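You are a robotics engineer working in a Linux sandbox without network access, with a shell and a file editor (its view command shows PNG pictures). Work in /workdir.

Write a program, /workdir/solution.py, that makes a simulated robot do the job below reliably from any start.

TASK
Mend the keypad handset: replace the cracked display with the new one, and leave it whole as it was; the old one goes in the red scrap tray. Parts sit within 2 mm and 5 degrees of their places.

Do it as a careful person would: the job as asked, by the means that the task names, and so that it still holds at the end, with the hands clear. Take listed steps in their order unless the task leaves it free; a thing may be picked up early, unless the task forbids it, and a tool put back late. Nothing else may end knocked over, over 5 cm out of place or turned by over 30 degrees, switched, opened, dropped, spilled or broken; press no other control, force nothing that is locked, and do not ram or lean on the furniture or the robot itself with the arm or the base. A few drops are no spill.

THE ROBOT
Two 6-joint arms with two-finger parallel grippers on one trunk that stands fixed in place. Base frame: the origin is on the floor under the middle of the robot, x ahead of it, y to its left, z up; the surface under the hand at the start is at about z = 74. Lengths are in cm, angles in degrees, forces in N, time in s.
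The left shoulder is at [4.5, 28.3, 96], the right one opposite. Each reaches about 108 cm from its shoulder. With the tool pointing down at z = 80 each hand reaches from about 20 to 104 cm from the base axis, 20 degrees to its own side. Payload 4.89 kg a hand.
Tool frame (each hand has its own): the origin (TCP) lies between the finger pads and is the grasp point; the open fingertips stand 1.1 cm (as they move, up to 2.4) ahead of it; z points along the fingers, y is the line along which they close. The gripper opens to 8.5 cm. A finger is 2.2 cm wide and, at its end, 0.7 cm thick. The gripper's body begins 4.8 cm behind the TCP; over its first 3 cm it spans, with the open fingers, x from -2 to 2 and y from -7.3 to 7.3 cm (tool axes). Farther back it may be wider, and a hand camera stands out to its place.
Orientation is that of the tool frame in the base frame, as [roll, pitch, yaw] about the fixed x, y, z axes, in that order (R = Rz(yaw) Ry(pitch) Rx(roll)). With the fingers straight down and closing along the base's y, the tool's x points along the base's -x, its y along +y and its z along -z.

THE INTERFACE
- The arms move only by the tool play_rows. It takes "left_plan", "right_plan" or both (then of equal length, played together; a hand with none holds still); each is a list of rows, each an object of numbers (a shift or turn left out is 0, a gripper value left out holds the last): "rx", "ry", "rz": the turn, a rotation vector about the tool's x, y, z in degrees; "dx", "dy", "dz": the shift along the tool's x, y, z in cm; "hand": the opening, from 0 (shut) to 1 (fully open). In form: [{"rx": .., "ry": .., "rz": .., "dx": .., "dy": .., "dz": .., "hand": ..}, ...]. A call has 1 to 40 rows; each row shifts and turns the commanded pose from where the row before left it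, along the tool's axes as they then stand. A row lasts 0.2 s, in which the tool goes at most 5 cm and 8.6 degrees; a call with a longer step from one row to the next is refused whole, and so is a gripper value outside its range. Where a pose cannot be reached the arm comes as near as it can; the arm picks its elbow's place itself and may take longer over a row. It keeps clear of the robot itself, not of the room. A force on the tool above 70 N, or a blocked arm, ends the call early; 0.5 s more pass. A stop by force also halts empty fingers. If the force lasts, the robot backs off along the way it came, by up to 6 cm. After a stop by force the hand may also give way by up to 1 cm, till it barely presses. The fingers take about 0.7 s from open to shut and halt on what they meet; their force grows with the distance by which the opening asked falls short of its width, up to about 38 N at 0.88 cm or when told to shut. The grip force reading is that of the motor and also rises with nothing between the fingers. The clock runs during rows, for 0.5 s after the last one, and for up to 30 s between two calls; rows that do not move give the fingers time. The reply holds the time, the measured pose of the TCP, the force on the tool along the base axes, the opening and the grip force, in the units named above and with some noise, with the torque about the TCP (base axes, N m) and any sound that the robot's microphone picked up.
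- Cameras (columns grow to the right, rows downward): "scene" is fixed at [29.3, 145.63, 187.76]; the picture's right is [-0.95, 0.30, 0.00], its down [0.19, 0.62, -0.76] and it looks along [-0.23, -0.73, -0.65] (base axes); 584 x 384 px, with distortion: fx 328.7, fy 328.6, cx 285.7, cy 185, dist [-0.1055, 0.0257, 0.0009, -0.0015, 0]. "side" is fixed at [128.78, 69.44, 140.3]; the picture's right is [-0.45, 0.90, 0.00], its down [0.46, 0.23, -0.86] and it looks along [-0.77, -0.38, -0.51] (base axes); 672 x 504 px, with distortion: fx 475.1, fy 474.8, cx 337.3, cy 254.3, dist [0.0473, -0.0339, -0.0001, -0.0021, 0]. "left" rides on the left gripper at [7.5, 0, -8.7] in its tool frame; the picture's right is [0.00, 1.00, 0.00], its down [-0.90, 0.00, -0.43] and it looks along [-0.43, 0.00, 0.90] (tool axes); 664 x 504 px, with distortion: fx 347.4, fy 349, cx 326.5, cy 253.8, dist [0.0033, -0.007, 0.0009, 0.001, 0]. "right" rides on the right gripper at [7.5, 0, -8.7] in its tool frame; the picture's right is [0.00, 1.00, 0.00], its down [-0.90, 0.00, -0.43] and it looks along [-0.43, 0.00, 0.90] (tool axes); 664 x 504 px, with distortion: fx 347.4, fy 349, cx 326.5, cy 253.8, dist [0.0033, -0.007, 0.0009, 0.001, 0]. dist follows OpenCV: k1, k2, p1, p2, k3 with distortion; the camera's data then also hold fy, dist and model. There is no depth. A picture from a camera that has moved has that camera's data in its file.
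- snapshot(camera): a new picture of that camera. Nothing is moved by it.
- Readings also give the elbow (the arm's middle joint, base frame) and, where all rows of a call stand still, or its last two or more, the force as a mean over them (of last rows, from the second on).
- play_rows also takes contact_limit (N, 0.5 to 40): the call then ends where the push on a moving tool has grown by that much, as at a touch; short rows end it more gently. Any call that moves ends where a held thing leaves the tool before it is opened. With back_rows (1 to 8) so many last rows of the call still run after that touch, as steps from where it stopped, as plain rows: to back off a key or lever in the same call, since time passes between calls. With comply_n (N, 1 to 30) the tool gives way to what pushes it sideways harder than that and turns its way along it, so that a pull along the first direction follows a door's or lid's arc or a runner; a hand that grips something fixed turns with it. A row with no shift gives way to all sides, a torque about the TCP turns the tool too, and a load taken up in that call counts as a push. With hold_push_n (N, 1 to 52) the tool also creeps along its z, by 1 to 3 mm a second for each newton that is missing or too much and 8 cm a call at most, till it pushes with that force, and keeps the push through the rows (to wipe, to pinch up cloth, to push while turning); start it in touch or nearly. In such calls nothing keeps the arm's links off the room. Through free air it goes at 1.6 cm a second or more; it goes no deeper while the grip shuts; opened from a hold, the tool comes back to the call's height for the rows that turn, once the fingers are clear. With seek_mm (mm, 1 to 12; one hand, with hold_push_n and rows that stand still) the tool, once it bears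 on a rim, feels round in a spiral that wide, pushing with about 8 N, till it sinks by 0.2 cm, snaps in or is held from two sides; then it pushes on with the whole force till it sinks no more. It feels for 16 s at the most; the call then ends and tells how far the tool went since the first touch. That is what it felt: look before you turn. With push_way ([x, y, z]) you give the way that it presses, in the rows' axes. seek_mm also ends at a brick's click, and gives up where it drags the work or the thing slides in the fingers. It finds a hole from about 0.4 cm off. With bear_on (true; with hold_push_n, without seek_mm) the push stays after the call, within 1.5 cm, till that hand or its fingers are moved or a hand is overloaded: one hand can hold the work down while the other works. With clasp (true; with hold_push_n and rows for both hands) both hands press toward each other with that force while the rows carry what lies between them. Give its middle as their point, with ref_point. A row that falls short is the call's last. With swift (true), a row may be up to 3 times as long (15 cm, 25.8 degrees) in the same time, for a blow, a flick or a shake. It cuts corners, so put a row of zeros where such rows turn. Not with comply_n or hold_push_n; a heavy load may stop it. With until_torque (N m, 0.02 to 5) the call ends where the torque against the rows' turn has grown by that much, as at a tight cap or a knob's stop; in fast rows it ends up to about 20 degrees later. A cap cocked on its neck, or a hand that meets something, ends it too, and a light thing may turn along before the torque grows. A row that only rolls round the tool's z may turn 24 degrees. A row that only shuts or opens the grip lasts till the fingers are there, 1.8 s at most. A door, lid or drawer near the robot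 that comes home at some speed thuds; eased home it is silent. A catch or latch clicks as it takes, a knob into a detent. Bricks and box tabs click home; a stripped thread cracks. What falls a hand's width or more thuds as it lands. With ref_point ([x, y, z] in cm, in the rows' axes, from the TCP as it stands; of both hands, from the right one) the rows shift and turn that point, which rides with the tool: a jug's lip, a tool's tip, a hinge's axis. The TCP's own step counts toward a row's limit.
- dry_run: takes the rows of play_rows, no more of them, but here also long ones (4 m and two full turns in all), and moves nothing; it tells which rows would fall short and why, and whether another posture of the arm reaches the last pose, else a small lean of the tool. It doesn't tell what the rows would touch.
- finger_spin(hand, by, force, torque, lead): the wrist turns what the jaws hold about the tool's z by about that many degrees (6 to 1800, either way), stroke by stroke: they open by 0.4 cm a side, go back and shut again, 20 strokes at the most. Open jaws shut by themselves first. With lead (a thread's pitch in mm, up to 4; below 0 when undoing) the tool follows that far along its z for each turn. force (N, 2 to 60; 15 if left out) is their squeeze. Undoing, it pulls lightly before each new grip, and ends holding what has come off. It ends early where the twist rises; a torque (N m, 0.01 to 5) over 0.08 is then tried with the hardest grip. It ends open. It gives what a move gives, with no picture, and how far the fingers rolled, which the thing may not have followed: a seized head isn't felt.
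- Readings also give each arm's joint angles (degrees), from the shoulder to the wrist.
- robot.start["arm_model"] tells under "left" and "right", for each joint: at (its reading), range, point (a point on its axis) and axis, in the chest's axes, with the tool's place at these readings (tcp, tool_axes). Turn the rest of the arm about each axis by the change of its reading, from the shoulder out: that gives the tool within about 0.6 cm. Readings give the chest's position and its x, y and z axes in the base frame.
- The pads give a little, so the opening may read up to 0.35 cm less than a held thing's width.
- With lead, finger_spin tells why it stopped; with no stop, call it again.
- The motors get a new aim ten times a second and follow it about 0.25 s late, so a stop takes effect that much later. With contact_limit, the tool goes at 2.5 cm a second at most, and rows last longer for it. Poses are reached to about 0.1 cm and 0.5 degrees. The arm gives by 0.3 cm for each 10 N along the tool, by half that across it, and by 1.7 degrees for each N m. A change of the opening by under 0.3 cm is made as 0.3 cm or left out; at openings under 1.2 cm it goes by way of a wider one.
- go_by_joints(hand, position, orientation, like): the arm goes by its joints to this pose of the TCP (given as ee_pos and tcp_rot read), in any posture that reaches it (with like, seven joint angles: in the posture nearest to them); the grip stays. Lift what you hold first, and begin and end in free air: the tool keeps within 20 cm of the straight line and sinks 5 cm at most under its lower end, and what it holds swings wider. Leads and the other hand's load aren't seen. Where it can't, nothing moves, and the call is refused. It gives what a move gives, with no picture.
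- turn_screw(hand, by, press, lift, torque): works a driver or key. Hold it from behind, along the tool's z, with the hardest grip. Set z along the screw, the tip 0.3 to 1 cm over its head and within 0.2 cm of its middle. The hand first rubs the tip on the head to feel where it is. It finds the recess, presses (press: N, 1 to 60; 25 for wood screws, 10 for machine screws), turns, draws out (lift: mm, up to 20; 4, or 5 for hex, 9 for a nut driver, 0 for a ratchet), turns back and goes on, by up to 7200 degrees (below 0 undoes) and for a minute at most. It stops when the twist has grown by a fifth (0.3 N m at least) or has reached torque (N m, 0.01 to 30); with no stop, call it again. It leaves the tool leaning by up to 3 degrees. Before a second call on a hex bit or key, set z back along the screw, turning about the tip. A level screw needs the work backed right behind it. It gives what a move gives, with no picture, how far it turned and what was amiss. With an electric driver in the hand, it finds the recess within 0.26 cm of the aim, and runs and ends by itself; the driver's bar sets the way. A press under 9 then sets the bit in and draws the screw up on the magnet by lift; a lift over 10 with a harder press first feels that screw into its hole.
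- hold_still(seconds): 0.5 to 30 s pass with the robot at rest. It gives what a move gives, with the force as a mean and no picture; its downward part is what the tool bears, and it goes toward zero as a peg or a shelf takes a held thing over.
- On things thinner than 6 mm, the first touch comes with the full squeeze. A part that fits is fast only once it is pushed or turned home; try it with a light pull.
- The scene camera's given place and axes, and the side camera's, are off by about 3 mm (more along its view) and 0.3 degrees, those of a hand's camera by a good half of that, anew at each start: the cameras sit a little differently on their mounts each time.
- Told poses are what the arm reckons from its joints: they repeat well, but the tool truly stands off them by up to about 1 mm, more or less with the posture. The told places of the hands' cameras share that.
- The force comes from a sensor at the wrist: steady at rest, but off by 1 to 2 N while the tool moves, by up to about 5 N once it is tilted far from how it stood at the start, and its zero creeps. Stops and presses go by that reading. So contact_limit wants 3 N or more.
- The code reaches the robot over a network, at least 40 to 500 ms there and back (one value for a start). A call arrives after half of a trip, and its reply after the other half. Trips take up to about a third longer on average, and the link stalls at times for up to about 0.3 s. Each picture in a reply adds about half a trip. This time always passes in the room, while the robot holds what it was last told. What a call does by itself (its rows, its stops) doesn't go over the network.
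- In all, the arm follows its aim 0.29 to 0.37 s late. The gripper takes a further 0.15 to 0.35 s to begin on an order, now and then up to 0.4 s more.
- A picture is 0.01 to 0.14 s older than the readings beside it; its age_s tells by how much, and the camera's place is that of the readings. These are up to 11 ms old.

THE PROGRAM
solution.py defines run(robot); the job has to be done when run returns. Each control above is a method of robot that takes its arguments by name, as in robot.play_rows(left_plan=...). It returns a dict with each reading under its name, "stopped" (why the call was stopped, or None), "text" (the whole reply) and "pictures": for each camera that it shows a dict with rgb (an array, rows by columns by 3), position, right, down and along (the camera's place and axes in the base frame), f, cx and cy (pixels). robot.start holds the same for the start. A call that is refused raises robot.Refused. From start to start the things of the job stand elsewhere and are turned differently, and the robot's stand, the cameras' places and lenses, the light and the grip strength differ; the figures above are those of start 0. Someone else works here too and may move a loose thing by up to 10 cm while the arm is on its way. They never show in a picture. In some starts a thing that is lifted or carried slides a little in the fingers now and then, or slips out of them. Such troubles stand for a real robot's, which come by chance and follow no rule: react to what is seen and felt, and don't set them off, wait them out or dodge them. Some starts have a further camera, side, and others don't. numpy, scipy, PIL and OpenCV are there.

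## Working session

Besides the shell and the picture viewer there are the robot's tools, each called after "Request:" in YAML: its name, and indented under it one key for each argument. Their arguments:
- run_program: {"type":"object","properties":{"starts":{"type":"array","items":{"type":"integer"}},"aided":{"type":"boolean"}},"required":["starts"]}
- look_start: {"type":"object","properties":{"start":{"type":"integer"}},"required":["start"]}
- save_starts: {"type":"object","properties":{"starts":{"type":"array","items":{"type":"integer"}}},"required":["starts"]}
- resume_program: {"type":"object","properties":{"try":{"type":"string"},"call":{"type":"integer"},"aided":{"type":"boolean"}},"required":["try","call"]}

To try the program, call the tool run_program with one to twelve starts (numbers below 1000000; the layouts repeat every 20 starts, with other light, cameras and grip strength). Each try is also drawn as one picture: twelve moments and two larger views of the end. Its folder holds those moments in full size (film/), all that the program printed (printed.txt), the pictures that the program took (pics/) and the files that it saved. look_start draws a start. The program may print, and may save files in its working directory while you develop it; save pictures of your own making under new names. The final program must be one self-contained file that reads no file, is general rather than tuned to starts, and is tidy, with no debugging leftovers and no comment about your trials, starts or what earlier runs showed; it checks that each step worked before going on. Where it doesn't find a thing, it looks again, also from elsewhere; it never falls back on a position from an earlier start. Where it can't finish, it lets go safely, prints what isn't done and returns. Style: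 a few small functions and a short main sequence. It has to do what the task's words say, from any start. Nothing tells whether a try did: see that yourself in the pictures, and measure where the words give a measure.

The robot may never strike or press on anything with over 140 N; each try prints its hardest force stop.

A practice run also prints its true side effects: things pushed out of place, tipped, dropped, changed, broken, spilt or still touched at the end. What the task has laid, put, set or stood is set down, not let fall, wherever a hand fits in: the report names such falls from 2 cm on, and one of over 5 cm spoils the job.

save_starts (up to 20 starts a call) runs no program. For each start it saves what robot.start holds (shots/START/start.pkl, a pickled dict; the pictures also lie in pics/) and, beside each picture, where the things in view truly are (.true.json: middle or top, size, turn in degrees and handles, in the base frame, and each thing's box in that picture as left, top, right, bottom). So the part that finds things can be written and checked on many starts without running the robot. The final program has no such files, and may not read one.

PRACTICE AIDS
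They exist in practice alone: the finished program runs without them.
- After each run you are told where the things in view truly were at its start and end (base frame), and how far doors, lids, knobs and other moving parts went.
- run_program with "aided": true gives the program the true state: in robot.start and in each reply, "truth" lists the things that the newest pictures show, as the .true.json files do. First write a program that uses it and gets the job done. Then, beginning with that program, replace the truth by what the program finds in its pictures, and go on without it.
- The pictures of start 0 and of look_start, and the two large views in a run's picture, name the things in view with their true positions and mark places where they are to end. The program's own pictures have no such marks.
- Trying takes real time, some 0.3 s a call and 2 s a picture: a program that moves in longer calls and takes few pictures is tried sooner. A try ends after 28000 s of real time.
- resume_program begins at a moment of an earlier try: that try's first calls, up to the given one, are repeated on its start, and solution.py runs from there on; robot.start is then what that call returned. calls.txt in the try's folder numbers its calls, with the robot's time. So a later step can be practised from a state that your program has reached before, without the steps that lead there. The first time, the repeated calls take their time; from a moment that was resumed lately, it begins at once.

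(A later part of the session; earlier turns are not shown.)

```bash
cd /workdir && wc -l src/*.py && cat tools/build.sh && cat src/a_geom.py src/b_models.py
```

```text
   80 src/a_geom.py
  137 src/b_models.py
  176 src/c_vision.py
  119 src/d_arm.py
  108 src/e_bench.py
  374 src/f_job.py
  994 total
#!/bin/bash
cd /workdir
cat src/*.py > out/final.py
if [ "$1" = final ]; then cp out/final.py solution.py; else cat out/final.py tools/dev.py "$@" > solution.py; fi
python -m py_compile solution.py && wc -l out/final.py
"""Replaces the cracked display of the keypad handset.

The left hand does the work, guided by its own camera. Poses are 4x4 matrices in
centimetres. A part's frame has its origin in the middle of its underside, x from
the keypad towards the display and z up. The hand's frame has its origin at the
TCP, x away from the camera and z towards the wrist.
"""
import re
from contextlib import suppress
from dataclasses import dataclass, field
from functools import cache, cached_property
from itertools import product

import cv2
import numpy as np
from numpy.linalg import inv, norm
from scipy.ndimage import map_coordinates, maximum_filter1d
from scipy.spatial.transform import Rotation


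# ------------------------------------------------------------------ poses

def pose(x=0.0, y=0.0, z=0.0, roll=0.0, pitch=0.0, yaw=0.0):
    T = np.eye(4)
    T[:3, :3] = Rotation.from_euler("xyz", [roll, pitch, yaw], degrees=True).as_matrix()
    T[:3, 3] = x, y, z
    return T


def numbers(T):
    """The arguments of pose() that give T."""
    return np.r_[T[:3, 3], Rotation.from_matrix(T[:3, :3]).as_euler("xyz", degrees=True)]


def nudge(steps):
    """Poses from shifts and rotation vectors in degrees."""
    T = np.tile(np.eye(4), steps.shape[:-1] + (1, 1))
    T[..., :3, :3] = Rotation.from_rotvec(steps[..., 3:], degrees=True).as_matrix()
    T[..., :3, 3] = steps[..., :3]
    return T


def offset(A, B):
    """The shift and rotation vector that lead from A to B, in the axes of A."""
    D = inv(A) @ B
    return np.r_[D[:3, 3], Rotation.from_matrix(D[:3, :3]).as_rotvec(degrees=True)]


def near(A, B, cm, degrees):
    d = offset(A, B)
    return norm(d[:3]) <= cm and norm(d[3:]) <= degrees


def placed(T, points):
    return points @ np.swapaxes(T[..., :3, :3], -1, -2) + T[..., None, :3, 3]


def raised(T, cm):
    return pose(z=cm) @ T


def yaw_of(T):
    return np.degrees(np.arctan2(T[1, 0], T[0, 0]))


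def tilt_of(T):
    return np.degrees(np.arccos(np.clip(T[2, 2], -1, 1)))


def level(T, z):
    return pose(*T[:2, 3], z, yaw=yaw_of(T))


def grid(xs, ys, zs):
    return np.stack(np.meshgrid(xs, ys, zs, indexing="ij"), -1).reshape(-1, 3).astype(float)


def spaced(low, high, step):
    return np.linspace(low, high, int(np.ceil(abs(high - low) / step)) + 1)


# ------------------------------------------------------------------ shapes

LIGHT, DARK = (0.33, 0.33, 0.33), (-0.33, -0.33, -0.33)
ORANGE, RED, GREEN, NOT_BLUE = (0.7, 0, -0.7), (1, -0.5, -0.5), (-0.5, 1, -0.5), (0, 0, -1)


def edge(a, b, colour, wall=0.0, step=0.3):
    """Samples of an edge that has `colour` on its left and a wall of this height under it."""
    a, b = np.array(a, float), np.array(b, float)
    along = (b - a) / norm(b - a)
    return [[*(a + s * along), *along, *colour, wall] for s in spaced(0, norm(b - a), step)]


def outline(x0, x1, y0, y1, z, colour, wall=0.0, corner=0.15, step=0.3):
    """The sides of a rectangle: lower y, upper x, upper y, lower x."""
    c = corner
    ends = [((x0 + c, y0, z), (x1 - c, y0, z)), ((x1, y0 + c, z), (x1, y1 - c, z)),
            ((x1 - c, y1, z), (x0 + c, y1, z)), ((x0, y1 - c, z), (x0, y0 + c, z))]
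    return [edge(a, b, colour, wall, step) for a, b in ends]


def window(*args, **options):
    """The same for an opening, where the colour lies outside."""
    return [np.array(side) * [1, 1, 1, -1, -1, -1, 1, 1, 1, 1] for side in outline(*args, **options)]


def patch(x0, x1, y0, y1, z, step=0.8):
    return grid(spaced(x0, x1, step), spaced(y0, y1, step), [z])


def ring(x, y, z):
    return np.vstack(outline(-x, x, -y, y, z, LIGHT, corner=0.5, step=1.1))[:, :3]


@dataclass(eq=False)
class Shape:
    blocks: list                                 # x0, x1, y0, y1, z0, z1 of each solid block
    edges: list = field(default_factory=list)    # sides, as made by edge()
    areas: list = field(default_factory=list)    # tone, weight (below 0: not that tone), points
    grips: list = field(default_factory=list)    # pose at the fingertips, width, leeway lengthwise and upwards
    marks: list = field(default_factory=list)    # middles of small light marks
    twins: tuple = (0,)                          # turns after which it looks much the same

    @cached_property
    def skin(self):
        """Points on the top and bottom of all blocks."""
        return np.vstack([patch(*block[:4], z, 0.09) for block in self.blocks for z in block[4:]])


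def fingertip(opening):
    """How far the fingertips stand below the TCP."""
    return 1.0 + 0.96 * (np.sqrt(5.715 ** 2 - (opening / 2 - 0.49) ** 2) - 4.3)


def hand_blocks(opening):
    """Corners of the pads, ribs, outer links, inner links and palm."""
    w, z = opening / 2, -fingertip(opening)
    finger = [np.r_[grid([-0.7, 0.7], [w, w + 0.7], [z]), grid([-1.1, 1.1], [w, w + 0.7], [z + 0.3, z + 3.8])],
              grid([-0.75, 0.75], [w + 0.7, w + 1.3], [z + 0.9, z + 4.3]),
              np.r_[grid([-1.35, 1.35], [w + 0.5, w + 2.9], [z + 4.6]), grid([-1.35, 1.35], [w + 0.5, w + 3.3], [6])],
              np.r_[grid([-2, 2], [w - 0.1, w + 0.9], [z + 4.8]), grid([-2, 2], [0.45 * w + 0.25, 4], [6])]]
    return finger + [block * [1, -1, 1] for block in finger] + [grid([-2, 2], [-4, 4], [5.5, 6])]


@cache
def hand_points(opening):
    """Points on the undersides of the hand and its camera."""
    layers = [block[block[:, 2] == z] for block in hand_blocks(opening) for z in set(block[:, 2])]
    sheets = [patch(*np.ptp(c[:, :1], axis=0) * [-0.5, 0.5], c[:, 1].min(), c[:, 1].max(), c[0, 2],
                    0.25 if c[0, 2] < 0 else 1.0) for c in layers]
    return np.vstack(sheets + [patch(-10, -2, -3, 3, 7.0, 2.0)])


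@cache
def closing_points(width, opening):
    """The same while the fingers come down with this opening and close to this width."""
    return np.r_[hand_points(width), hand_points(opening), hand_points(opening) + [0, 0, 1.0]]


TIP = -fingertip(8.5)
PADS = Shape([], edges=[
    edge((1.1, 4.25, TIP + 0.8), (1.1, 4.25, TIP + 3.5), NOT_BLUE, step=0.1),
    edge((1.1, -4.25, TIP + 3.5), (1.1, -4.25, TIP + 0.8), NOT_BLUE, step=0.1),
    edge((-0.5, 4.25, TIP), (0.5, 4.25, TIP), NOT_BLUE, step=0.05),
    edge((0.5, -4.25, TIP), (-0.5, -4.25, TIP), NOT_BLUE, step=0.05),
    edge((-0.87, 4.85, TIP + 0.08), (-0.87, 4.4, TIP + 0.08), NOT_BLUE, step=0.05),
    edge((-0.87, -4.4, TIP + 0.08), (-0.87, -4.85, TIP + 0.08), NOT_BLUE, step=0.05)])
COVER = Shape(
    [(-6.6, 6.6, -2.8, 2.8, 0, 1.25)],
    edges=outline(-6.57, 6.57, -2.79, 2.79, 1.25, ORANGE, wall=1.25, corner=1.0, step=0.4)
    + window(1.04, 5.2, -1.68, 1.68, 1.25, ORANGE, step=0.4)
    + window(-5.38, -0.38, -1.95, 1.95, 1.25, ORANGE)[3:],
    areas=[("orange", 1, patch(0, 0.7, -2, 2, 1.25)), ("orange", 3, ring(6.1, 2.35, 1.25)),
           ("orange", -1, np.r_[patch(-4.9, -1.2, -1.2, 1.2, 1.25, 1.3), patch(1.5, 4.6, -1, 1, 1.25, 1.3)]),
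           ("orange", -1, ring(7.3, 3.5, 1.0))],
    grips=[(pose(z=0.35), 5.6, 5.0, 0.55)] + [(pose(3.1, y, 0.35), 1.12, 0.4, 0.4) for y in (-2.24, 2.24)],
    twins=(0, 180))
FRAME = Shape(
    [(-6.05, 6.1, -2.45, 2.45, 0, 0.8)],
    edges=outline(-6.0, 6.085, -2.46, 2.46, 0.73, LIGHT, wall=0.73, corner=0.4, step=0.4)
    + [window(1.23, 5.05, -1.64, 1.64, 0.74, LIGHT)[side] for side in (0, 2, 3)],
    areas=[("white", 1, patch(-4.3, -1.3, -0.65, 0.65, 0.73, 1.4)), ("white", 3, ring(5.7, 2.05, 0.73)),
           ("white", -1, patch(1.7, 4.5, -1.1, 1.1, 0.73, 1.1)), ("white", -1, ring(6.7, 3.1, 0.6))],
    grips=[(pose(z=0.25), 4.9, 5.0, 0.25)] + [(pose(3.1, y, 0.2), 0.81, 0.4, 0.25) for y in (-2.05, 2.05)])
KEYS = Shape(
    [(-2.7, 2.7, -2.1, 2.1, 0, 0.2), (-2.45, 2.45, -1.88, 1.88, 0.2, 0.7)],
    edges=outline(1.52, 2.435, -1.867, -0.69, 0.71, RED, step=0.15)
    + outline(1.52, 2.435, 0.69, 1.867, 0.71, GREEN, step=0.15),
    marks=[(x, y, 0.71) for x, y in [
        (-1.93, -1.27), (-1.93, 0.02), (-1.81, 1.31), (-0.93, -1.28), (-0.93, 0.01), (-0.87, 1.3),
        (0.06, -1.27), (0.07, 0.02), (0.06, 1.28), (1.06, -1.29), (1.05, 0.01), (1.03, 1.3)]],
    areas=[(tone, 1, patch(1.7, 2.3, y - 0.4, y + 0.4, 0.71, 0.4))
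           for tone, y in (("green", 1.27), ("white", 0), ("red", -1.27))]
    + [("dark", 1.5, grid([-2.4, -1.45, -0.45, 0.55], [-1.75, -0.63, 0.63, 1.75], [0.71]))],
    grips=[(pose(z=0.3), 3.76, 1.8, 0.15), (pose(z=0.3, yaw=90), 4.9, 1.2, 0.15)])
DISPLAY = Shape(
    [(-2.4, 2.4, -1.9, 1.9, 0, 0.5)],
    edges=outline(-1.68, 2.205, -1.713, 1.713, 0.54, DARK, step=0.2)
    + outline(-2.34, -1.83, -1.415, 1.415, 0.54, ORANGE, corner=0.12, step=0.15),
    areas=[("orange", 2, patch(-2.2, -1.97, -1.25, 1.25, 0.54, 0.4)), ("dark", 1.5, patch(-1.4, 1.9, -1.4, 1.4, 0.54, 1.1)),
           ("white", 1, ring(2.31, 1.81, 0.54)), ("orange", -1, ring(2.9, 2.0, 0.54))],
    grips=[(pose(z=0.12), 3.8, 1.8, 0.18), (pose(z=0.12, yaw=90), 4.8, 1.2, 0.18)])
TRAY = Shape(
    [(-5, 5, -5.5, 5.5, 0, 0.4), (-5, -4.5, -5.5, 5.5, 0, 2.2), (4.5, 5, -5.5, 5.5, 0, 2.2),
     (-5, 5, -5.5, -5, 0, 2.2), (-5, 5, 5, 5.5, 0, 2.2)],
    edges=outline(-4.95, 4.95, -5.45, 5.45, 2.15, RED, wall=1.0, corner=1.2, step=0.5),
    areas=[("red", 0.5, patch(-3.8, -3.8, -3, 3, 0.4)), ("red", 2, ring(4.4, 4.9, 2.0)), ("red", -2, ring(5.6, 6.1, 2.0))],
    twins=(0, 90))
REST = Shape([(-2.2, 2.2, -1.5, 1.5, -1.4, 0)])
HOLDER = Shape(
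    [(-6.6, 6.6, -2.7, 2.7, -1, 0), (-7.9, 7.9, -1.7, 1.7, -2.6, -0.3), (-9.7, -7.9, -1, 1, -2.6, -0.5),
     (-8.4, 8.4, -3.5, 3.5, -3.4, -2.6), (-1.1, 1.1, -5.6, 5.6, -3.4, -2.8)]
    + [(x - 0.15, x + 0.15, y - 0.15, y + 0.15, 0, 0.5) for x, y in ((-5.5, -1.45), (-5.5, 1.45), (-0.3, 0))]
    + [(x, x + 0.8, y, y + 0.8, 0, 0.3) for x in (0.35, 4.85) for y in (-2.15, 1.35)])
HOLDER_HEIGHT = 3.4
```

```bash
cd /workdir && cat src/c_vision.py src/d_arm.py
```

```text
# ------------------------------------------------------------------ seeing

MAT_COLOUR = np.array([58.0, 117.0, 150.0])


def ramp(value, zero, one):
    return np.clip((value - zero) / (one - zero), 0, 1)


class View:
    """A picture of the hand camera, balanced on the colour of the work mat."""

    def __init__(self, picture, camera, hand, opening):
        self.lens, self.camera, self.hand = picture, camera, hand
        rgb = picture["rgb"].astype(np.float32)
        some = rgb[::4, ::4].reshape(-1, 3)
        mat = some[(some[:, 2] > 1.5 * some[:, 0]) & (some[:, 1] > 1.2 * some[:, 0]) & (some[:, 2] > 50)]
        self.rgb = rgb * (MAT_COLOUR / np.median(mat, 0)).astype(np.float32) if len(mat) > 200 else rgb
        self.open = np.ones(rgb.shape[:2], np.uint8)
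        for block in hand_blocks(opening) if opening else []:
            hull = cv2.convexHull(self.pixels(placed(hand, block)).round().astype(np.int32))
            cv2.fillConvexPoly(self.open, hull, 0)
        self.open = cv2.erode(self.open, np.ones((5, 5), np.uint8), borderValue=0)

    @cached_property
    def tones(self):
        """How much each pixel is of each tone, from 0 to 1; what the hand hides counts little."""
        r, g, b = np.moveaxis(cv2.GaussianBlur(self.rgb, (0, 0), 0.7) + 3, -1, 0)
        most, least = np.maximum(np.maximum(r, g), b), np.minimum(np.minimum(r, g), b)
        tones = {"orange": ramp(g / r, 0.38, 0.46) * ramp(g / r, 0.8, 0.72) * ramp(b / g, 0.9, 0.75) * ramp(r, 45, 70),
                 "red": ramp(g / r, 0.65, 0.5) * ramp(b / g, 0.6, 0.75) * ramp(r, 30, 45),
                 "green": ramp(g / np.maximum(r, b), 1.1, 1.35) * ramp(g, 55, 80),
                 "blue": ramp(b / r, 1.6, 2.0) * ramp(b / g, 1.05, 1.15) * ramp(b, 60, 80),
                 "white": ramp(least, 70, 110) * ramp(least / most, 0.65, 0.8),
                 "dark": ramp(most, 125, 85) * ramp(least / most, 0.35, 0.5)}
        return {name: np.where(self.open, tone, 0.3) for name, tone in tones.items()}

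    def pixels(self, points):
        p = (points - self.camera[:3, 3]) @ self.camera[:3, :3]
        depth = np.maximum(p[..., 2], 0.5)
        x, y = np.clip(p[..., 0] / depth, -2, 2), np.clip(p[..., 1] / depth, -2, 2)
        k1, k2, p1, p2, k3 = self.lens.get("dist", np.zeros(5))
        r2 = x * x + y * y
        gain = 1 + r2 * (k1 + r2 * (k2 + r2 * k3))
        u = x * gain + 2 * p1 * x * y + p2 * (r2 + 2 * x * x)
        v = y * gain + 2 * p2 * x * y + p1 * (r2 + 2 * y * y)
        return np.stack([self.lens["f"] * u + self.lens["cx"],
                         self.lens.get("fy", self.lens["f"]) * v + self.lens["cy"]], -1)

    def colours(self, uv):
        return np.stack([map_coordinates(self.rgb[..., c], [uv[..., 1], uv[..., 0]], order=1, mode="nearest")
                         for c in range(3)], -1)

    def index(self, uv):
        rows, columns = self.open.shape
        return np.clip(uv[..., 1] + 0.5, 0, rows - 1).astype(int), np.clip(uv[..., 0] + 0.5, 0, columns - 1).astype(int)

    def shows(self, uv):
        return self.open[self.index(uv)] > 0


def match_edges(view, shape, T, reach):
    """For each visible edge sample: its point, the way out, where the edge is seen, and how clearly."""
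    edges = np.vstack(shape.edges)
    points, along, colour = edges[:, :3], edges[:, 3:6], edges[:, 6:9]
    eye = np.linalg.solve(T, view.camera[:, 3])[:3]
    facing = np.sum(np.cross(along, [0, 0, 1]) * (eye - points), 1) > 0
    points[:, 2] -= edges[:, 9] * facing
    uv = view.pixels(placed(T, points))
    way = view.pixels(placed(T, points + 0.01 * along)) - uv
    out = np.c_[-way[:, 1], way[:, 0]] / (norm(way, axis=1, keepdims=True) + 1e-9)
    s = np.arange(-reach - 1, reach + 1.1, 0.5)
    profile = np.einsum("nsc,nc->ns", view.colours(uv[:, None] + s[:, None] * out[:, None]), colour)
    fall = (profile[:, :-4] + profile[:, 1:-3] - profile[:, 3:-1] - profile[:, 4:]) / 2
    s = s[2:-2]
    best = np.clip(np.argmax(fall * (1 - 0.4 * (s / reach) ** 2), 1), 1, len(s) - 2)
    a, b, c = (fall[np.arange(len(fall)), best + k] for k in (-1, 0, 1))
    at = s[best] + 0.5 * np.clip(0.5 * (a - c) / np.minimum(a - 2 * b + c, -1e-6), -2, 2)
    keep = view.shows(uv)
    return points[keep], out[keep], (uv + at[:, None] * out)[keep], ramp(b, 6, 20)[keep]


def match_marks(view, shape, T):
    """The same for small light marks, each of which gives two rows."""
    marks, around = np.reshape(shape.marks, (-1, 3)), grid(spaced(-0.4, 0.4, 0.05), spaced(-0.45, 0.45, 0.05), [0])
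    light = view.colours(view.pixels(placed(T, marks[:, None] + around))).mean(-1)
    weight = np.maximum(light - np.median(light, 1, keepdims=True) - 8, 1e-6)
    uv = view.pixels(placed(T, marks + weight @ around / weight.sum(1, keepdims=True)))
    keep = view.shows(uv)
    rows = marks[keep], uv[keep], 4 * ramp(weight.mean(1), 2, 6)[keep]
    points, uv, strength = (np.repeat(r, 2, 0) for r in rows)
    return points, np.tile(np.eye(2), (keep.sum(), 1)), uv, strength


FREE = (1.0, 1.0, 1.0, 10.0, 10.0, 10.0)


def fit(view, shape, start, spread=FREE, reach=6):
    """Draws the pose onto the edges in the picture. Returns it with the share of edges that agree."""
    T, step, spread = start, 1e-3, np.array(spread)
    for span in [reach, reach, (reach + 2) / 2, (reach + 2) / 2, 2, 2, 2]:
        found = zip(match_edges(view, shape, T, span), match_marks(view, shape, T))
        points, out, seen, strength = (np.concatenate(pair) for pair in found)
        for scale in (span / 2, span / 4, span / 6):
            uv = view.pixels(placed(T @ nudge(np.r_[np.zeros((1, 6)), step * np.eye(6)]), points))
            miss = np.sum((seen - uv[0]) * out, 1)
            J = np.sum((uv[1:] - uv[0]) * out, 2).T / step
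            weight = strength / (1 + (miss / scale) ** 2) ** 2
            T = T @ nudge(np.linalg.solve((J.T * weight) @ J + np.diag(spread ** -2.0),
                                          (J.T * weight) @ miss + offset(T, start) / spread ** 2))
    close = np.abs(miss) < max(0.8, 0.05 * view.lens["f"] / norm(view.camera[:3, 3] - T[:3, 3]))
    return T, np.sum(np.minimum(strength, 1) * close) / max(len(points), 0.6 * len(np.vstack(shape.edges)))


def likeness(view, shape, poses):
    """How well the colours in the picture suit the shape at each pose, from 0 to 1."""
    total = 0
    for tone, weight, points in shape.areas:
        share = view.tones[tone][view.index(view.pixels(placed(poses, points)))].mean(-1)
        total = total + weight * share - min(weight, 0)
    return total / sum(abs(area[1]) for area in shape.areas)


def rated_fit(view, shape, start, spread):
    """A fit with its quality, from 0 to 1. Colours count less than edges, since glare can spoil them."""
    T, agreed = fit(view, shape, start, spread)
    return T, agreed * likeness(view, shape, T) ** (1 / 3)


def best_of(fits):
    return max(fits, key=lambda found: found[1])


def climb(view, shape, T, spread):
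    """Moves a rough pose to where the colours suit best, by the cross-entropy method."""
    random = np.random.default_rng(0)
    mean, cover = np.zeros(6), np.diag(np.square(spread))
    for _ in range(12):
        steps = random.multivariate_normal(mean, cover, 200)
        best = steps[np.argsort(likeness(view, shape, T @ nudge(steps)))[-30:]]
        mean, cover = best.mean(0), 0.3 * cover + 0.7 * (best - mean).T @ (best - mean) / len(best)
    return T @ nudge(mean)


def rough_poses(view, shape, places, lean, count=4):
    """The likeliest poses with this lean that have the shape's first area at one of the places."""
    tone, _, points = shape.areas[0]
    places = places[view.tones[tone][view.index(view.pixels(places))] > 0.5]
    places = places[::len(places) // 2500 + 1]
    poses, scores = [], []
    for yaw in range(0, 360, 12):
        turned = np.tile(pose(0, 0, 0, *lean, yaw) @ pose(*-points.mean(0)), (len(places), 1, 1))
        turned[:, :3, 3] += places
        poses.append(turned)
        scores.append(likeness(view, shape, turned))
    poses, scores = np.concatenate(poses), np.concatenate(scores)
    while count and np.any(scores > 0.6):
        best = poses[np.argmax(scores)]
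        scores[(norm(poses[:, :2, 3] - best[:2, 3], axis=1) < 2.5) & (poses[:, :3, 0] @ best[:3, 0] > 0.7)] = 0
        count -= 1
        yield best


def settle(view, shape, rough, spread):
    """The best fit near a rough pose, with its quality."""
    rough = climb(view, shape, rough, np.array(spread) * [0.4, 0.4, 0.8, 1, 1, 0.6])
    return best_of(rated_fit(view, shape, rough @ pose(yaw=turn), spread) for turn in shape.twins)


def cracks(view, T):
    """The share of a display's glass that thin light lines cover."""
    light = view.colours(view.pixels(placed(T, patch(-1.4, 1.9, -1.4, 1.4, 0.54, 0.05)))).mean(-1)
    light = light.reshape(len(spaced(-1.4, 1.9, 0.05)), -1).astype(np.float32)
    return np.mean(cv2.morphologyEx(light, cv2.MORPH_TOPHAT, np.ones((9, 9))) > 14)


# ------------------------------------------------------------------ the arm

TOOL_AXES = np.diag([-1.0, 1, -1, 1])
FULL_OPENING = 8.5
TOUCH = 4


class Mishap(Exception):
    """A step went wrong in a way that another try may mend."""


class Unfinished(Exception):
    """The job can't be finished."""


def camera_pose(picture):
    T = pose(*picture["position"])
    T[:3, :3] = Rotation.from_matrix(np.c_[picture["right"], picture["down"], picture["along"]]).as_matrix()
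    return T


class Arm:
    def __init__(self, robot, side):
        self.robot, self.side = robot, side
        self.shoulder = np.array([4.5, 28.3 if side == "left" else -28.3])
        self.snapped = False
        self.read(robot.start)
        self.aim = self.pose
        self.told_mount = self.mount = inv(self.pose) @ camera_pose(robot.start["pictures"][side])

    def read(self, reply):
        self.pose = pose(*reply[f"{self.side}_ee_pos"], *reply[f"{self.side}_tcp_rot"]) @ TOOL_AXES
        self.opening = reply[f"{self.side}_opening"]
        self.push = reply[f"{self.side}_wrist_force"][2]
        for sound in re.findall(r"\b(snap|pop)\b", reply["text"]):
            self.snapped = sound == "snap"

    def play(self, rows, **options):
        """Plays rows. Returns whether a touch ended them; any other stop is a mishap."""
        reply = self.robot.play_rows(**{f"{self.side}_plan": rows}, **options)
        self.read(reply)
        stopped = reply["stopped"]
        if stopped:
            self.aim = self.pose
            if "contact_limit" not in options or "changed by" not in stopped:
                raise Mishap(stopped)
        return bool(stopped)

    def follow(self, poses, **options):
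        """Goes through the poses, one row each. Returns whether it touched something."""
        for first in range(0, len(poses), 40):
            leg = [self.aim] + poses[first:first + 40]
            steps = [offset(a @ TOOL_AXES, b @ TOOL_AXES).tolist() for a, b in zip(leg, leg[1:])]
            self.aim = leg[-1]
            if self.play([dict(zip(("dx", "dy", "dz", "rx", "ry", "rz"), step)) for step in steps], **options):
                return True
        if not near(self.pose, self.aim, 2.0, 5):
            self.aim = self.pose
            raise Mishap("the arm fell short of its aim")
        return False

    def bearing(self, T):
        """The direction from the shoulder to a pose."""
        return np.degrees(np.arctan2(*(T[:2, 3] - self.shoulder)[::-1]))

    def twist(self, T):
        """How far the wrist is turned from its middle at a hand pose."""
        return (yaw_of(T) - self.bearing(T) + 180) % 360 - 180

    def reaches(self, T):
        return abs(self.twist(T)) < 150

    def line(self, start, goal, step):
        """Poses from start to goal that don't turn the wrist through its stop."""
        a, b = (np.r_[numbers(T)[:5], self.bearing(T) + self.twist(T)] for T in (start, goal))
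        count = int(max(norm(b[:3] - a[:3]) / step, np.abs(b[3:] - a[3:]).sum() / 8)) + 1
        return [pose(*n) for n in np.linspace(a, b, count + 1)[1:]]

    def go(self, *goals, step=3.5, **options):
        legs = zip((self.aim,) + goals, goals)
        return self.follow([T for a, b in legs for T in self.line(a, b, step)], **options)

    def feel(self, goal, step=0.3):
        return self.go(goal, step=step, contact_limit=TOUCH)

    def steer(self, seen, wanted, step=0.3):
        """Moves gently, so that what rides with the hand comes from where it is seen to where it is wanted."""
        return self.feel(wanted @ inv(seen) @ self.aim, step)

    def press(self, force):
        """Pushes down, a little harder each time, up to this force or until something snaps in."""
        for _ in range(14):
            if self.snapped or self.push > force:
                return
            self.go(raised(self.aim, -0.15))

    def travel(self, goal, height):
        """Goes up, across at this height or more, and down."""
        height = max(height, self.aim[2, 3], goal[2, 3])
        self.go(raised(self.aim, height - self.aim[2, 3]), raised(goal, height - goal[2, 3]), goal)

    def open_to(self, cm):
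        self.play([{"hand": float(np.clip(cm / FULL_OPENING, 0, 1))}])

    def look(self):
        picture = self.robot.snapshot(camera=self.side)["pictures"][self.side]
        hand = camera_pose(picture) @ inv(self.told_mount)
        return View(picture, hand @ self.mount, hand, self.opening)

    def calibrate(self, views):
        """Finds where the camera truly sits on the hand, from pictures that show the dark, open pads."""
        view = View(views[0].lens, views[0].camera, views[0].hand, None)
        view.rgb = np.max([each.rgb for each in views], 0)
        starts = [view.hand @ pose(*shift) for shift in product((0, -0.35, 0.35), repeat=3)]
        hand, agreed = best_of(fit(view, PADS, T, (0.5, 0.5, 0.5, 1e-3, 1e-3, 1e-3), 9) for T in starts)
        if agreed < 0.6:
            raise Unfinished("the camera doesn't show the fingers clearly")
        self.mount = inv(hand) @ view.camera
```

```bash
cd /workdir && cat src/e_bench.py src/f_job.py
```

```text
# ------------------------------------------------------------------ the bench

@dataclass(eq=False)
class Thing:
    name: str
    shape: Shape
    along: float = 0.0          # where it sits in the phone, lengthwise
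    above: float = 0.0          # and upwards
    cracked: bool = None
    pose: np.ndarray = None     # where it was last seen
    seat: np.ndarray = None     # its place in the phone
    spot: np.ndarray = None     # where it waits on the mat


class Relief:
    """A height map of shapes at their poses, grown sideways by a margin."""
    CELL, HALF = 0.1, 450

    def __init__(self, centre, floor, shapes, margin):
        self.centre = centre
        self.heights = np.full((2 * self.HALF, 2 * self.HALF), floor, np.float32)
        for shape, T in shapes:
            points = placed(T, shape.skin)
            np.maximum.at(self.heights, self.cells(points), points[:, 2].astype(np.float32))
        size = 2 * round(margin / self.CELL) + 1
        self.heights = cv2.dilate(self.heights, cv2.getStructuringElement(cv2.MORPH_ELLIPSE, (size, size)))

    def cells(self, points):
        cells = np.clip((points[..., :2] - self.centre) / self.CELL + self.HALF, 0, 2 * self.HALF - 1).astype(int)
        return cells[..., 0], cells[..., 1]

    def gap(self, points):
        """How far the points could sink before one of them touches."""
        return np.min(points[..., 2] - self.heights[self.cells(points)], -1)


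def footprint(shape, ends, sides):
    x, y = np.abs(shape.skin[:, :2]).max(0)
    return patch(-x - ends, x + ends, -y - sides, y + sides, 0, 0.6)


class Bench:
    """What is known of the things on the work mat."""

    def __init__(self):
        self.cover = Thing("front cover", COVER)
        self.keys = Thing("key mat", KEYS, along=-2.87, above=0.7)
        self.frame = Thing("inner frame", FRAME, along=-0.05)
        self.old = Thing("cracked display", DISPLAY, along=3.0, cracked=True)
        self.new = Thing("new display", DISPLAY, along=3.0, cracked=False)
        self.parts = [self.cover, self.keys, self.frame, self.old, self.new]
        self.tray, self.holder = Thing("scrap tray", TRAY), Thing("holder", HOLDER)
        self.things = self.parts + [self.tray, self.holder]
        self.overviews = []

    def set_phone(self, T):
        """Takes the pose of the closed phone, and with it the seats of its parts."""
        self.phone = self.holder.pose = level(T, T[2, 3])
        self.floor = T[2, 3] - HOLDER_HEIGHT
        for part in self.parts:
            part.seat = self.phone @ pose(part.along, 0, part.above)
            if part is not self.new:
                part.pose = part.seat

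    def relief(self, without, margin, spots=False):
        others = [thing for thing in self.things if thing is not without]
        shapes = [(thing.shape, thing.pose) for thing in others if thing.pose is not None]
        shapes += [(thing.shape, thing.spot) for thing in others if spots and thing.spot is not None]
        return Relief(self.phone[:2, 3], self.floor, shapes, margin)

    def places(self):
        """Points in the space where a loose thing may lie."""
        return placed(self.phone, grid(spaced(-30, 14, 0.35), spaced(-32, 32, 0.35), [-2.7, -0.9, 0.9]))

    def is_seated(self, part, high=0.2):
        d = offset(part.seat, part.pose)
        return norm(d[:2]) < 0.15 and -0.25 < d[2] < high and norm(d[3:5]) < 1.5 and abs(d[5]) < 2.5

    def lies_clear(self, part):
        """Whether the part lies flat on the mat with room around it."""
        around = placed(level(part.pose, self.floor), footprint(part.shape, 0.3, 1.2))
        return tilt_of(part.pose) < 3 and part.pose[2, 3] < self.floor + 0.3 and self.relief(part, 0.1).gap(around) > -0.1

    def is_in_tray(self, part):
        corners = placed(inv(self.tray.pose) @ part.pose, part.shape.skin)
        return np.all(np.abs(corners[:, :2]) < [5.0, 5.5]) and corners[:, 2].max() < 2.0

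    def plan_spots(self):
        """Gives each part a place on the mat, on the side of the phone away from the tray."""
        side = -np.sign(offset(self.phone, self.tray.pose)[1])
        for part, along, across in ((self.cover, -11, 17), (self.frame, 3, 11), (self.keys, -11, 8)):
            part.spot = self.free_spot(part, self.phone @ pose(along, side * across))

    def free_spot(self, part, wish, turn=0):
        """The free piece of mat nearest to a pose."""
        spots = self.phone @ nudge(np.array([[x, y, -HOLDER_HEIGHT, 0, 0, turn]
                                             for x, y in product(range(-24, 7), range(-24, 25))], float))
        distance = norm(spots[:, :2, 3] - wish[:2, 3], axis=1)
        relief = self.relief(part, 0.3, spots=True)
        under = placed(spots, footprint(part.shape, 0.8, 0.8))
        blue = np.max([view.tones["blue"][view.index(view.pixels(under))] for view in self.overviews], 0)
        for room in (2.5, 1.6):
            around = placed(spots, footprint(part.shape, 0.8, room))
            free = (relief.gap(around) > -0.1) & (np.mean(blue > 0.5, 1) > 0.995)
            if free.any():
                return spots[np.argmin(np.where(free, distance, np.inf))]
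        raise Unfinished(f"there is no free place for the {part.name}")

# ------------------------------------------------------------------ finding things

SURVEY_HEIGHT = 106
SURVEY_PLACES = [(50, 3, 0), (60, 5, -30), (50, 22, 0), (50, -14, -30), (38, 5, 0)]
OVERVIEWS = [(-3, 0, 0), (-12, 12, 0), (-12, -12, 0), (2, 12, 30), (2, -12, -30), (-14, 0, 60), (-14, 0, -60)]
LEANS = [(0, 0), (35, 0), (-35, 0), (0, 35), (0, -35)]
UPRIGHT = (1.0, 1.0, 1.0, 0.5, 0.5, 10.0)
CONVINCING = 0.72


class Finder:
    def __init__(self, arm, bench):
        self.arm, self.bench = arm, bench

    @property
    def safe_height(self):
        return self.bench.floor + 9.5

    def look_from(self, T):
        self.arm.travel(T, self.safe_height)
        return self.arm.look()

    def overview(self, x, y, turn):
        return self.bench.phone @ pose(x, y, 20, 0, 15, turn)

    def find_phone(self):
        for x, y, yaw in SURVEY_PLACES:
            self.arm.travel(pose(x, y, SURVEY_HEIGHT, 0, 20, yaw), SURVEY_HEIGHT + 6)
            view = self.arm.look()
            places = grid(spaced(x - 30, x + 35, 0.4), spaced(y - 35, y + 35, 0.4), [75, 79, 83])
            for rough in rough_poses(view, COVER, places, (0, 0)):
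                T, quality = settle(view, COVER, rough, (1, 1, 3, 0.5, 0.5, 10))
                around = view.pixels(placed(T, ring(11, 7, -HOLDER_HEIGHT)))
                if quality > CONVINCING and view.tones["blue"][view.index(around)].mean() > 0.45:
                    return T
        raise Unfinished("the phone isn't to be seen")

    def survey(self):
        """Finds the phone, the new display and the tray, and a place on the mat for each part."""
        bench = self.bench
        bench.set_phone(self.find_phone())
        views = [self.look_from(self.overview(*where)) for where in OVERVIEWS[:3]]
        self.arm.calibrate(views)
        bench.overviews = [View(view.lens, view.hand @ self.arm.mount, view.hand, FULL_OPENING) for view in views]
        for thing in (bench.tray, bench.new):
            thing.pose = self.sight(bench.overviews[0], thing)
            self.find(thing)
        bench.things.append(Thing("display rest", REST, pose=bench.new.pose))
        self.find(bench.cover)
        bench.set_phone(bench.cover.pose)
        bench.plan_spots()

    def is_plausible(self, view, thing, T, quality):
        slack = 0.06 * norm(view.camera[:3, 3] - T[:3, 3])
        return (quality > CONVINCING and -slack < T[2, 3] - self.bench.floor < 7
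                and (thing.cracked is None or thing.cracked == (cracks(view, T) > 0.09)))

    def track(self, view, thing, guess):
        """The thing's pose close to a guess, or None."""
        spread = UPRIGHT if thing.shape is TRAY else FREE
        T, quality = rated_fit(view, thing.shape, guess, spread)
        if quality < 0.85:
            T, quality = best_of([(T, quality), settle(view, thing.shape, guess, spread)])
        return T if self.is_plausible(view, thing, T, quality) else None

    def sight(self, view, thing):
        """The thing's pose anywhere in the picture, or None."""
        T = None if thing.pose is None else self.track(view, thing, thing.pose)
        if T is not None:
            return T
        leans, spread = (LEANS[:1], UPRIGHT) if thing.shape is TRAY else (LEANS, FREE)
        for lean in leans:
            fits = [settle(view, thing.shape, rough, spread)
                    for rough in rough_poses(view, thing.shape, self.bench.places(), lean)]
            fits = [f for f in fits if self.is_plausible(view, thing, *f)]
            if fits:
                return best_of(fits)[0]
        return None

    def over(self, T):
        """The hand pose for a close look at a thing."""
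        return pose(*T[:2, 3], self.safe_height, yaw=yaw_of(self.bench.phone))

    def find(self, thing):
        """Looks for a thing, from more and more places, until a close look confirms its pose."""
        vantages = [self.overview(*where) for where in OVERVIEWS]
        if thing.pose is not None:
            vantages[:0] = [self.over(thing.pose), self.over(thing.pose) @ pose(1, 0, 4, 0, 22)]
        if self.arm.opening < FULL_OPENING - 0.3:
            self.arm.open_to(FULL_OPENING)
        for vantage in vantages:
            for _ in range(3):
                view = self.look_from(vantage)
                T = self.sight(view, thing)
                if T is None:
                    break
                thing.pose, vantage = T, self.over(T)
                if near(view.hand, vantage, 2.0, 15):
                    return
        raise Unfinished(f"the {thing.name} isn't to be seen")


# ------------------------------------------------------------------ handling parts

PITCHES = (0, 15, -15, 30, -30, 50, -50)


@dataclass
class Grip:
    hand: np.ndarray    # the hand's pose in the part's frame
    width: float
    opening: float


def possible_grips(shape):
    """All grips on a shape, each with how awkward it is and how much higher it may be taken."""
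    for n, (middle, width, reach, leeway) in enumerate(shape.grips):
        for slack, turn, shift, pitch in product((1.2, 0.6), (0, 180), np.linspace(-reach, reach, 9), PITCHES):
            tips = middle @ pose(yaw=turn) @ pose(shift, 0, 0.6 * abs(np.sin(np.radians(pitch))), pitch=pitch)
            cost = abs(shift) + abs(pitch) / 8 + 2 * (slack < 1) + 3 * bool(n or turn)
            yield cost, leeway, Grip(tips @ pose(z=fingertip(width)), width, width + slack)


class Handler:
    def __init__(self, arm, bench, finder):
        self.arm, self.bench, self.finder = arm, bench, finder
        self.held = self.width = self.in_hand = None
        self.failed = []    # hand poses from which a part couldn't be picked up

    def choose_grip(self, part):
        """The plainest grip for which the fingers find room."""
        relief, options = self.bench.relief(part, 0.1), []
        for cost, leeway, grip in possible_grips(part.shape):
            hand = part.pose @ grip.hand
            if tilt_of(hand) < 45 and self.arm.reaches(hand):
                lacking = max(0.0, 0.06 - relief.gap(placed(hand, closing_points(grip.width, grip.opening))))
                cost += tilt_of(hand) / 15 + 5 * lacking + 100 * max(0.0, lacking - leeway)
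                cost += 6 * sum(near(hand, other, 2.0, 20) for other in self.failed)
                grip.hand = inv(part.pose) @ raised(hand, min(lacking, leeway))
                options.append((grip, -cost))
        if not options:
            raise Unfinished(f"the {part.name} lies so that the hand can't take it")
        return best_of(options)[0]

    def look_at_lying(self, part):
        """Renews the pose of the part that the hand is closing in on. Returns the hand's pose."""
        view = self.arm.look()
        T = self.finder.track(view, part, part.pose)
        if T is None or not near(T, part.pose, 0.8, 8):
            raise Mishap("it isn't where it was")
        part.pose = T
        return view.hand

    def holds(self):
        return self.held is not None and abs(self.arm.opening - self.width) < 0.4

    def look_at_held(self):
        """Renews the pose of the held part, which may have slid in the fingers."""
        view = self.arm.look()
        if not self.holds():
            raise Mishap("it has left the fingers")
        T = self.finder.track(view, self.held, view.hand @ self.in_hand)
        if T is not None:
            self.in_hand = inv(view.hand) @ T
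        self.held.pose = view.hand @ self.in_hand

    def pick(self, part):
        arm, grip = self.arm, self.choose_grip(part)
        self.failed.append(part.pose @ grip.hand)
        start = part.pose @ grip.hand @ pose(z=part.shape.skin[:, 2].max() + 0.3)
        arm.travel(raised(start, max(0.0, self.finder.safe_height - start[2, 3])), self.finder.safe_height)
        arm.open_to(grip.opening)
        if arm.feel(start, step=0.5):
            raise Mishap("something is in the fingers' way")
        arm.steer(self.look_at_lying(part), part.pose @ grip.hand)
        hand = self.look_at_lying(part)
        miss = offset(part.pose @ grip.hand, hand)
        if miss[2] > 0.25:
            raise Mishap("the fingers don't get down beside it")
        if norm(miss[:3]) > 0.08 or norm(miss[3:]) > 0.8:
            arm.steer(hand, part.pose @ grip.hand)
            hand = self.look_at_lying(part)
        self.held, self.width, self.in_hand = part, grip.width, inv(hand) @ part.pose
        fast = part is self.bench.cover and self.bench.is_seated(part, high=0.5)
        arm.open_to(grip.width - (0.9 if part is self.bench.cover else 0.7))
        if not self.holds():
            raise Mishap("the fingers didn't close on it")
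        self.failed, lay = [], part.pose[2, 3]
        arm.go(raised(arm.aim, 1.8 if fast else 1.0), step=0.2)
        self.look_at_held()
        if part.pose[2, 3] < lay + 0.5:
            raise Mishap("it didn't come up")

    def route(self, target):
        """Hand poses that bring the held part to a target. It goes lengthwise, which keeps it from tumbling if it slips."""
        arm, ends = self.arm, (self.held.pose, target)
        way, goal = target[:2, 3] - self.held.pose[:2, 3], target @ inv(self.in_hand)
        routes = [[arm.aim, *(pose(*T[:3, 3], yaw=np.degrees(np.arctan2(*way[::-1])) + turn) @ inv(self.in_hand) for T in ends), goal]
                  for turn in (0, 180) if norm(way) > 3]
        routes = [route for route in routes if all(map(arm.reaches, route[1:3]))] or [[arm.aim, goal]]
        stops = min(routes, key=lambda route: np.abs(np.diff([arm.twist(T) for T in route])).sum())
        return [arm.aim] + [T for a, b in zip(stops, stops[1:]) for T in arm.line(a, b, 1.5)]

    def carry(self, target):
        """Brings the held part over a target, as low as the things on the way allow."""
        arm, relief, path = self.arm, self.bench.relief(self.held, 0.8), self.route(target)
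        load = placed(self.in_hand, self.held.shape.skin[::7])
        points = np.r_[load, hand_points(self.width)]
        heights = [T[2, 3] + max(0.4 - relief.gap(placed(T, points)), self.bench.floor + 2.6 - placed(T, load)[:, 2].min())
                   for T in path]
        path = [raised(T, z - T[2, 3]) for T, z in zip(path, maximum_filter1d(heights, 3))]
        if path[0][2, 3] > arm.aim[2, 3] + 0.1:
            arm.go(path[0], step=0.8)
        arm.go(*path[1:], step=2.5)
        self.look_at_held()

    def release(self):
        arm, self.held = self.arm, None
        arm.go(arm.pose)
        arm.open_to(max(arm.opening, self.width) + 0.8)
        arm.go(raised(arm.aim, 1.5), step=0.5)

    def set_down(self, target):
        """Lowers the held part onto a flat target and lets go. Returns False if something is in the way."""
        self.arm.steer(self.held.pose, raised(target, 0.6), step=0.5)
        self.look_at_held()
        self.arm.steer(self.held.pose, target, step=0.1)
        self.look_at_held()
        return self.held.pose[2, 3] < target[2, 3] + 0.7

    def put_aside(self, part):
        bench = self.bench
        for _ in range(4):
            wish = part.pose if part.spot is None else part.spot
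            turn = next(t for t in (0, 45, -45, 90, -90) if self.arm.reaches(
                pose(*wish[:3, 3], yaw=yaw_of(bench.phone) + t) @ inv(self.in_hand)))
            spot = bench.free_spot(part, wish, turn)
            self.carry(spot)
            if self.set_down(spot):
                return self.release()
            bench.things.append(Thing("something", part.shape, pose=part.pose))
        raise Unfinished(f"there is no free place for the {part.name}")

    def scrap(self, part):
        tray = self.bench.tray
        for _ in range(4):
            spots = [level(tray.pose, self.bench.floor + 0.4) @ pose(yaw=turn) for turn in range(0, 360, 90)]
            spot = min(spots, key=lambda T: abs(self.arm.twist(T @ inv(self.in_hand)) - self.arm.twist(self.arm.aim)))
            self.carry(spot)
            if self.tray_stays() and self.set_down(spot) and self.tray_stays():
                return self.release()
        raise Mishap("the tray keeps moving")

    def tray_stays(self):
        tray = self.bench.tray
        before, now = tray.pose, self.finder.sight(self.arm.look(), tray)
        if now is None:
            raise Mishap("the tray is gone")
        tray.pose = now
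        return norm(now[:2, 3] - before[:2, 3]) < 1.0

    def suits_seat(self, part):
        """Whether the part lies in the fingers so that it can go into its seat."""
        hand = part.seat @ inv(self.in_hand)
        points = placed(hand, np.r_[hand_points(self.width), hand_points(self.width + 0.8)])
        return (self.arm.reaches(hand) and tilt_of(hand) < 12 and norm(offset(part.seat, hand)[:2]) < 1.6
                and self.bench.relief(part, 0.1).gap(points) > -0.05)

    def align(self, part, height):
        """Brings the held part exactly over its seat."""
        wanted = raised(part.seat, height)
        for _ in range(3):
            touched = self.arm.steer(part.pose, wanted)
            self.look_at_held()
            miss = offset(wanted, part.pose)
            if touched or (norm(miss[:2]) < 0.07 and norm(miss[3:5]) < 0.9 and abs(miss[5]) < 0.5):
                return

    def seat(self, part):
        arm, is_cover = self.arm, part is self.bench.cover
        if self.suits_seat(part):
            self.carry(part.seat)
        for _ in range(3):
            if not self.suits_seat(part):
                break
            self.align(part, max(0.8, part.pose[2, 3] - part.seat[2, 3] - 0.2))
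            self.align(part, 0.6)
            unloaded = arm.push
            arm.steer(part.pose, raised(part.seat, -0.4), step=0.1)
            arm.press(unloaded + 3)
            self.look_at_held()
            if is_cover and self.bench.is_seated(part, high=0.4):
                arm.press(unloaded + 40)
            if arm.snapped if is_cover else self.bench.is_seated(part):
                return self.release()
            arm.go(raised(arm.pose, 1.0), step=0.3)
            self.look_at_held()
        self.put_aside(part)

    def is_fitted(self, part):
        return self.bench.is_seated(part) and (self.arm.snapped or part is not self.bench.cover)

    def free_hand(self):
        """Lays down what the hand still holds, on a free place if it can, and draws the hand up."""
        arm = self.arm
        if self.holds():
            with suppress(Mishap, Unfinished):
                self.put_aside(self.held)
        if self.holds():
            with suppress(Mishap):
                arm.feel(raised(arm.aim, -10))
            self.release()
        if self.held is not None:
            self.held.pose, self.held = arm.pose @ self.in_hand, None
        arm.go(raised(arm.aim, max(0.0, self.finder.safe_height - arm.aim[2, 3])), step=1.0)

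    def bring(self, part, arrived, put, tries):
        """Moves a part with `put` until a look shows that it has arrived."""
        for tried in range(tries + 1):
            self.finder.find(part)
            if arrived(part) or tried == tries:
                return arrived(part)
            try:
                self.pick(part)
                put(part)
            except Mishap as mishap:
                print(f"{part.name}: {mishap}")
                self.free_hand()


# ------------------------------------------------------------------ the job

def set_aside(handler, part):
    if not handler.bring(part, handler.bench.lies_clear, handler.put_aside, tries=6):
        raise Unfinished(f"the {part.name} couldn't be laid on the mat")


def throw_out(handler, part):
    if not handler.bring(part, handler.bench.is_in_tray, handler.scrap, tries=6):
        raise Unfinished(f"the {part.name} isn't in the tray")


def assemble(handler, layers):
    """Seats the layers in order. After trouble with one, the one below is checked again."""
    layer = 0
    for _ in range(24):
        if handler.bring(layers[layer], handler.is_fitted, handler.seat, tries=1):
            layer += 1
            if layer == len(layers):
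                return
        else:
            set_aside(handler, layers[layer])
            layer = max(0, layer - 1)
    raise Unfinished(f"the {layers[layer].name} doesn't go into its place")


def run(robot):
    arm, bench = Arm(robot, "left"), Bench()
    finder = Finder(arm, bench)
    handler = Handler(arm, bench, finder)
    other = Arm(robot, "right")
    other.travel(pose(35, -45, SURVEY_HEIGHT + 6), other.pose[2, 3] + 8)
    try:
        finder.survey()
        for part in (bench.cover, bench.keys, bench.frame):
            set_aside(handler, part)
        throw_out(handler, bench.old)
        assemble(handler, [bench.new, bench.frame, bench.keys, bench.cover])
        print("The handset is mended.")
    except (Mishap, Unfinished) as trouble:
        print(f"Not done: {trouble}.")
        handler.free_hand()
    arm.go(raised(arm.aim, 12))
```

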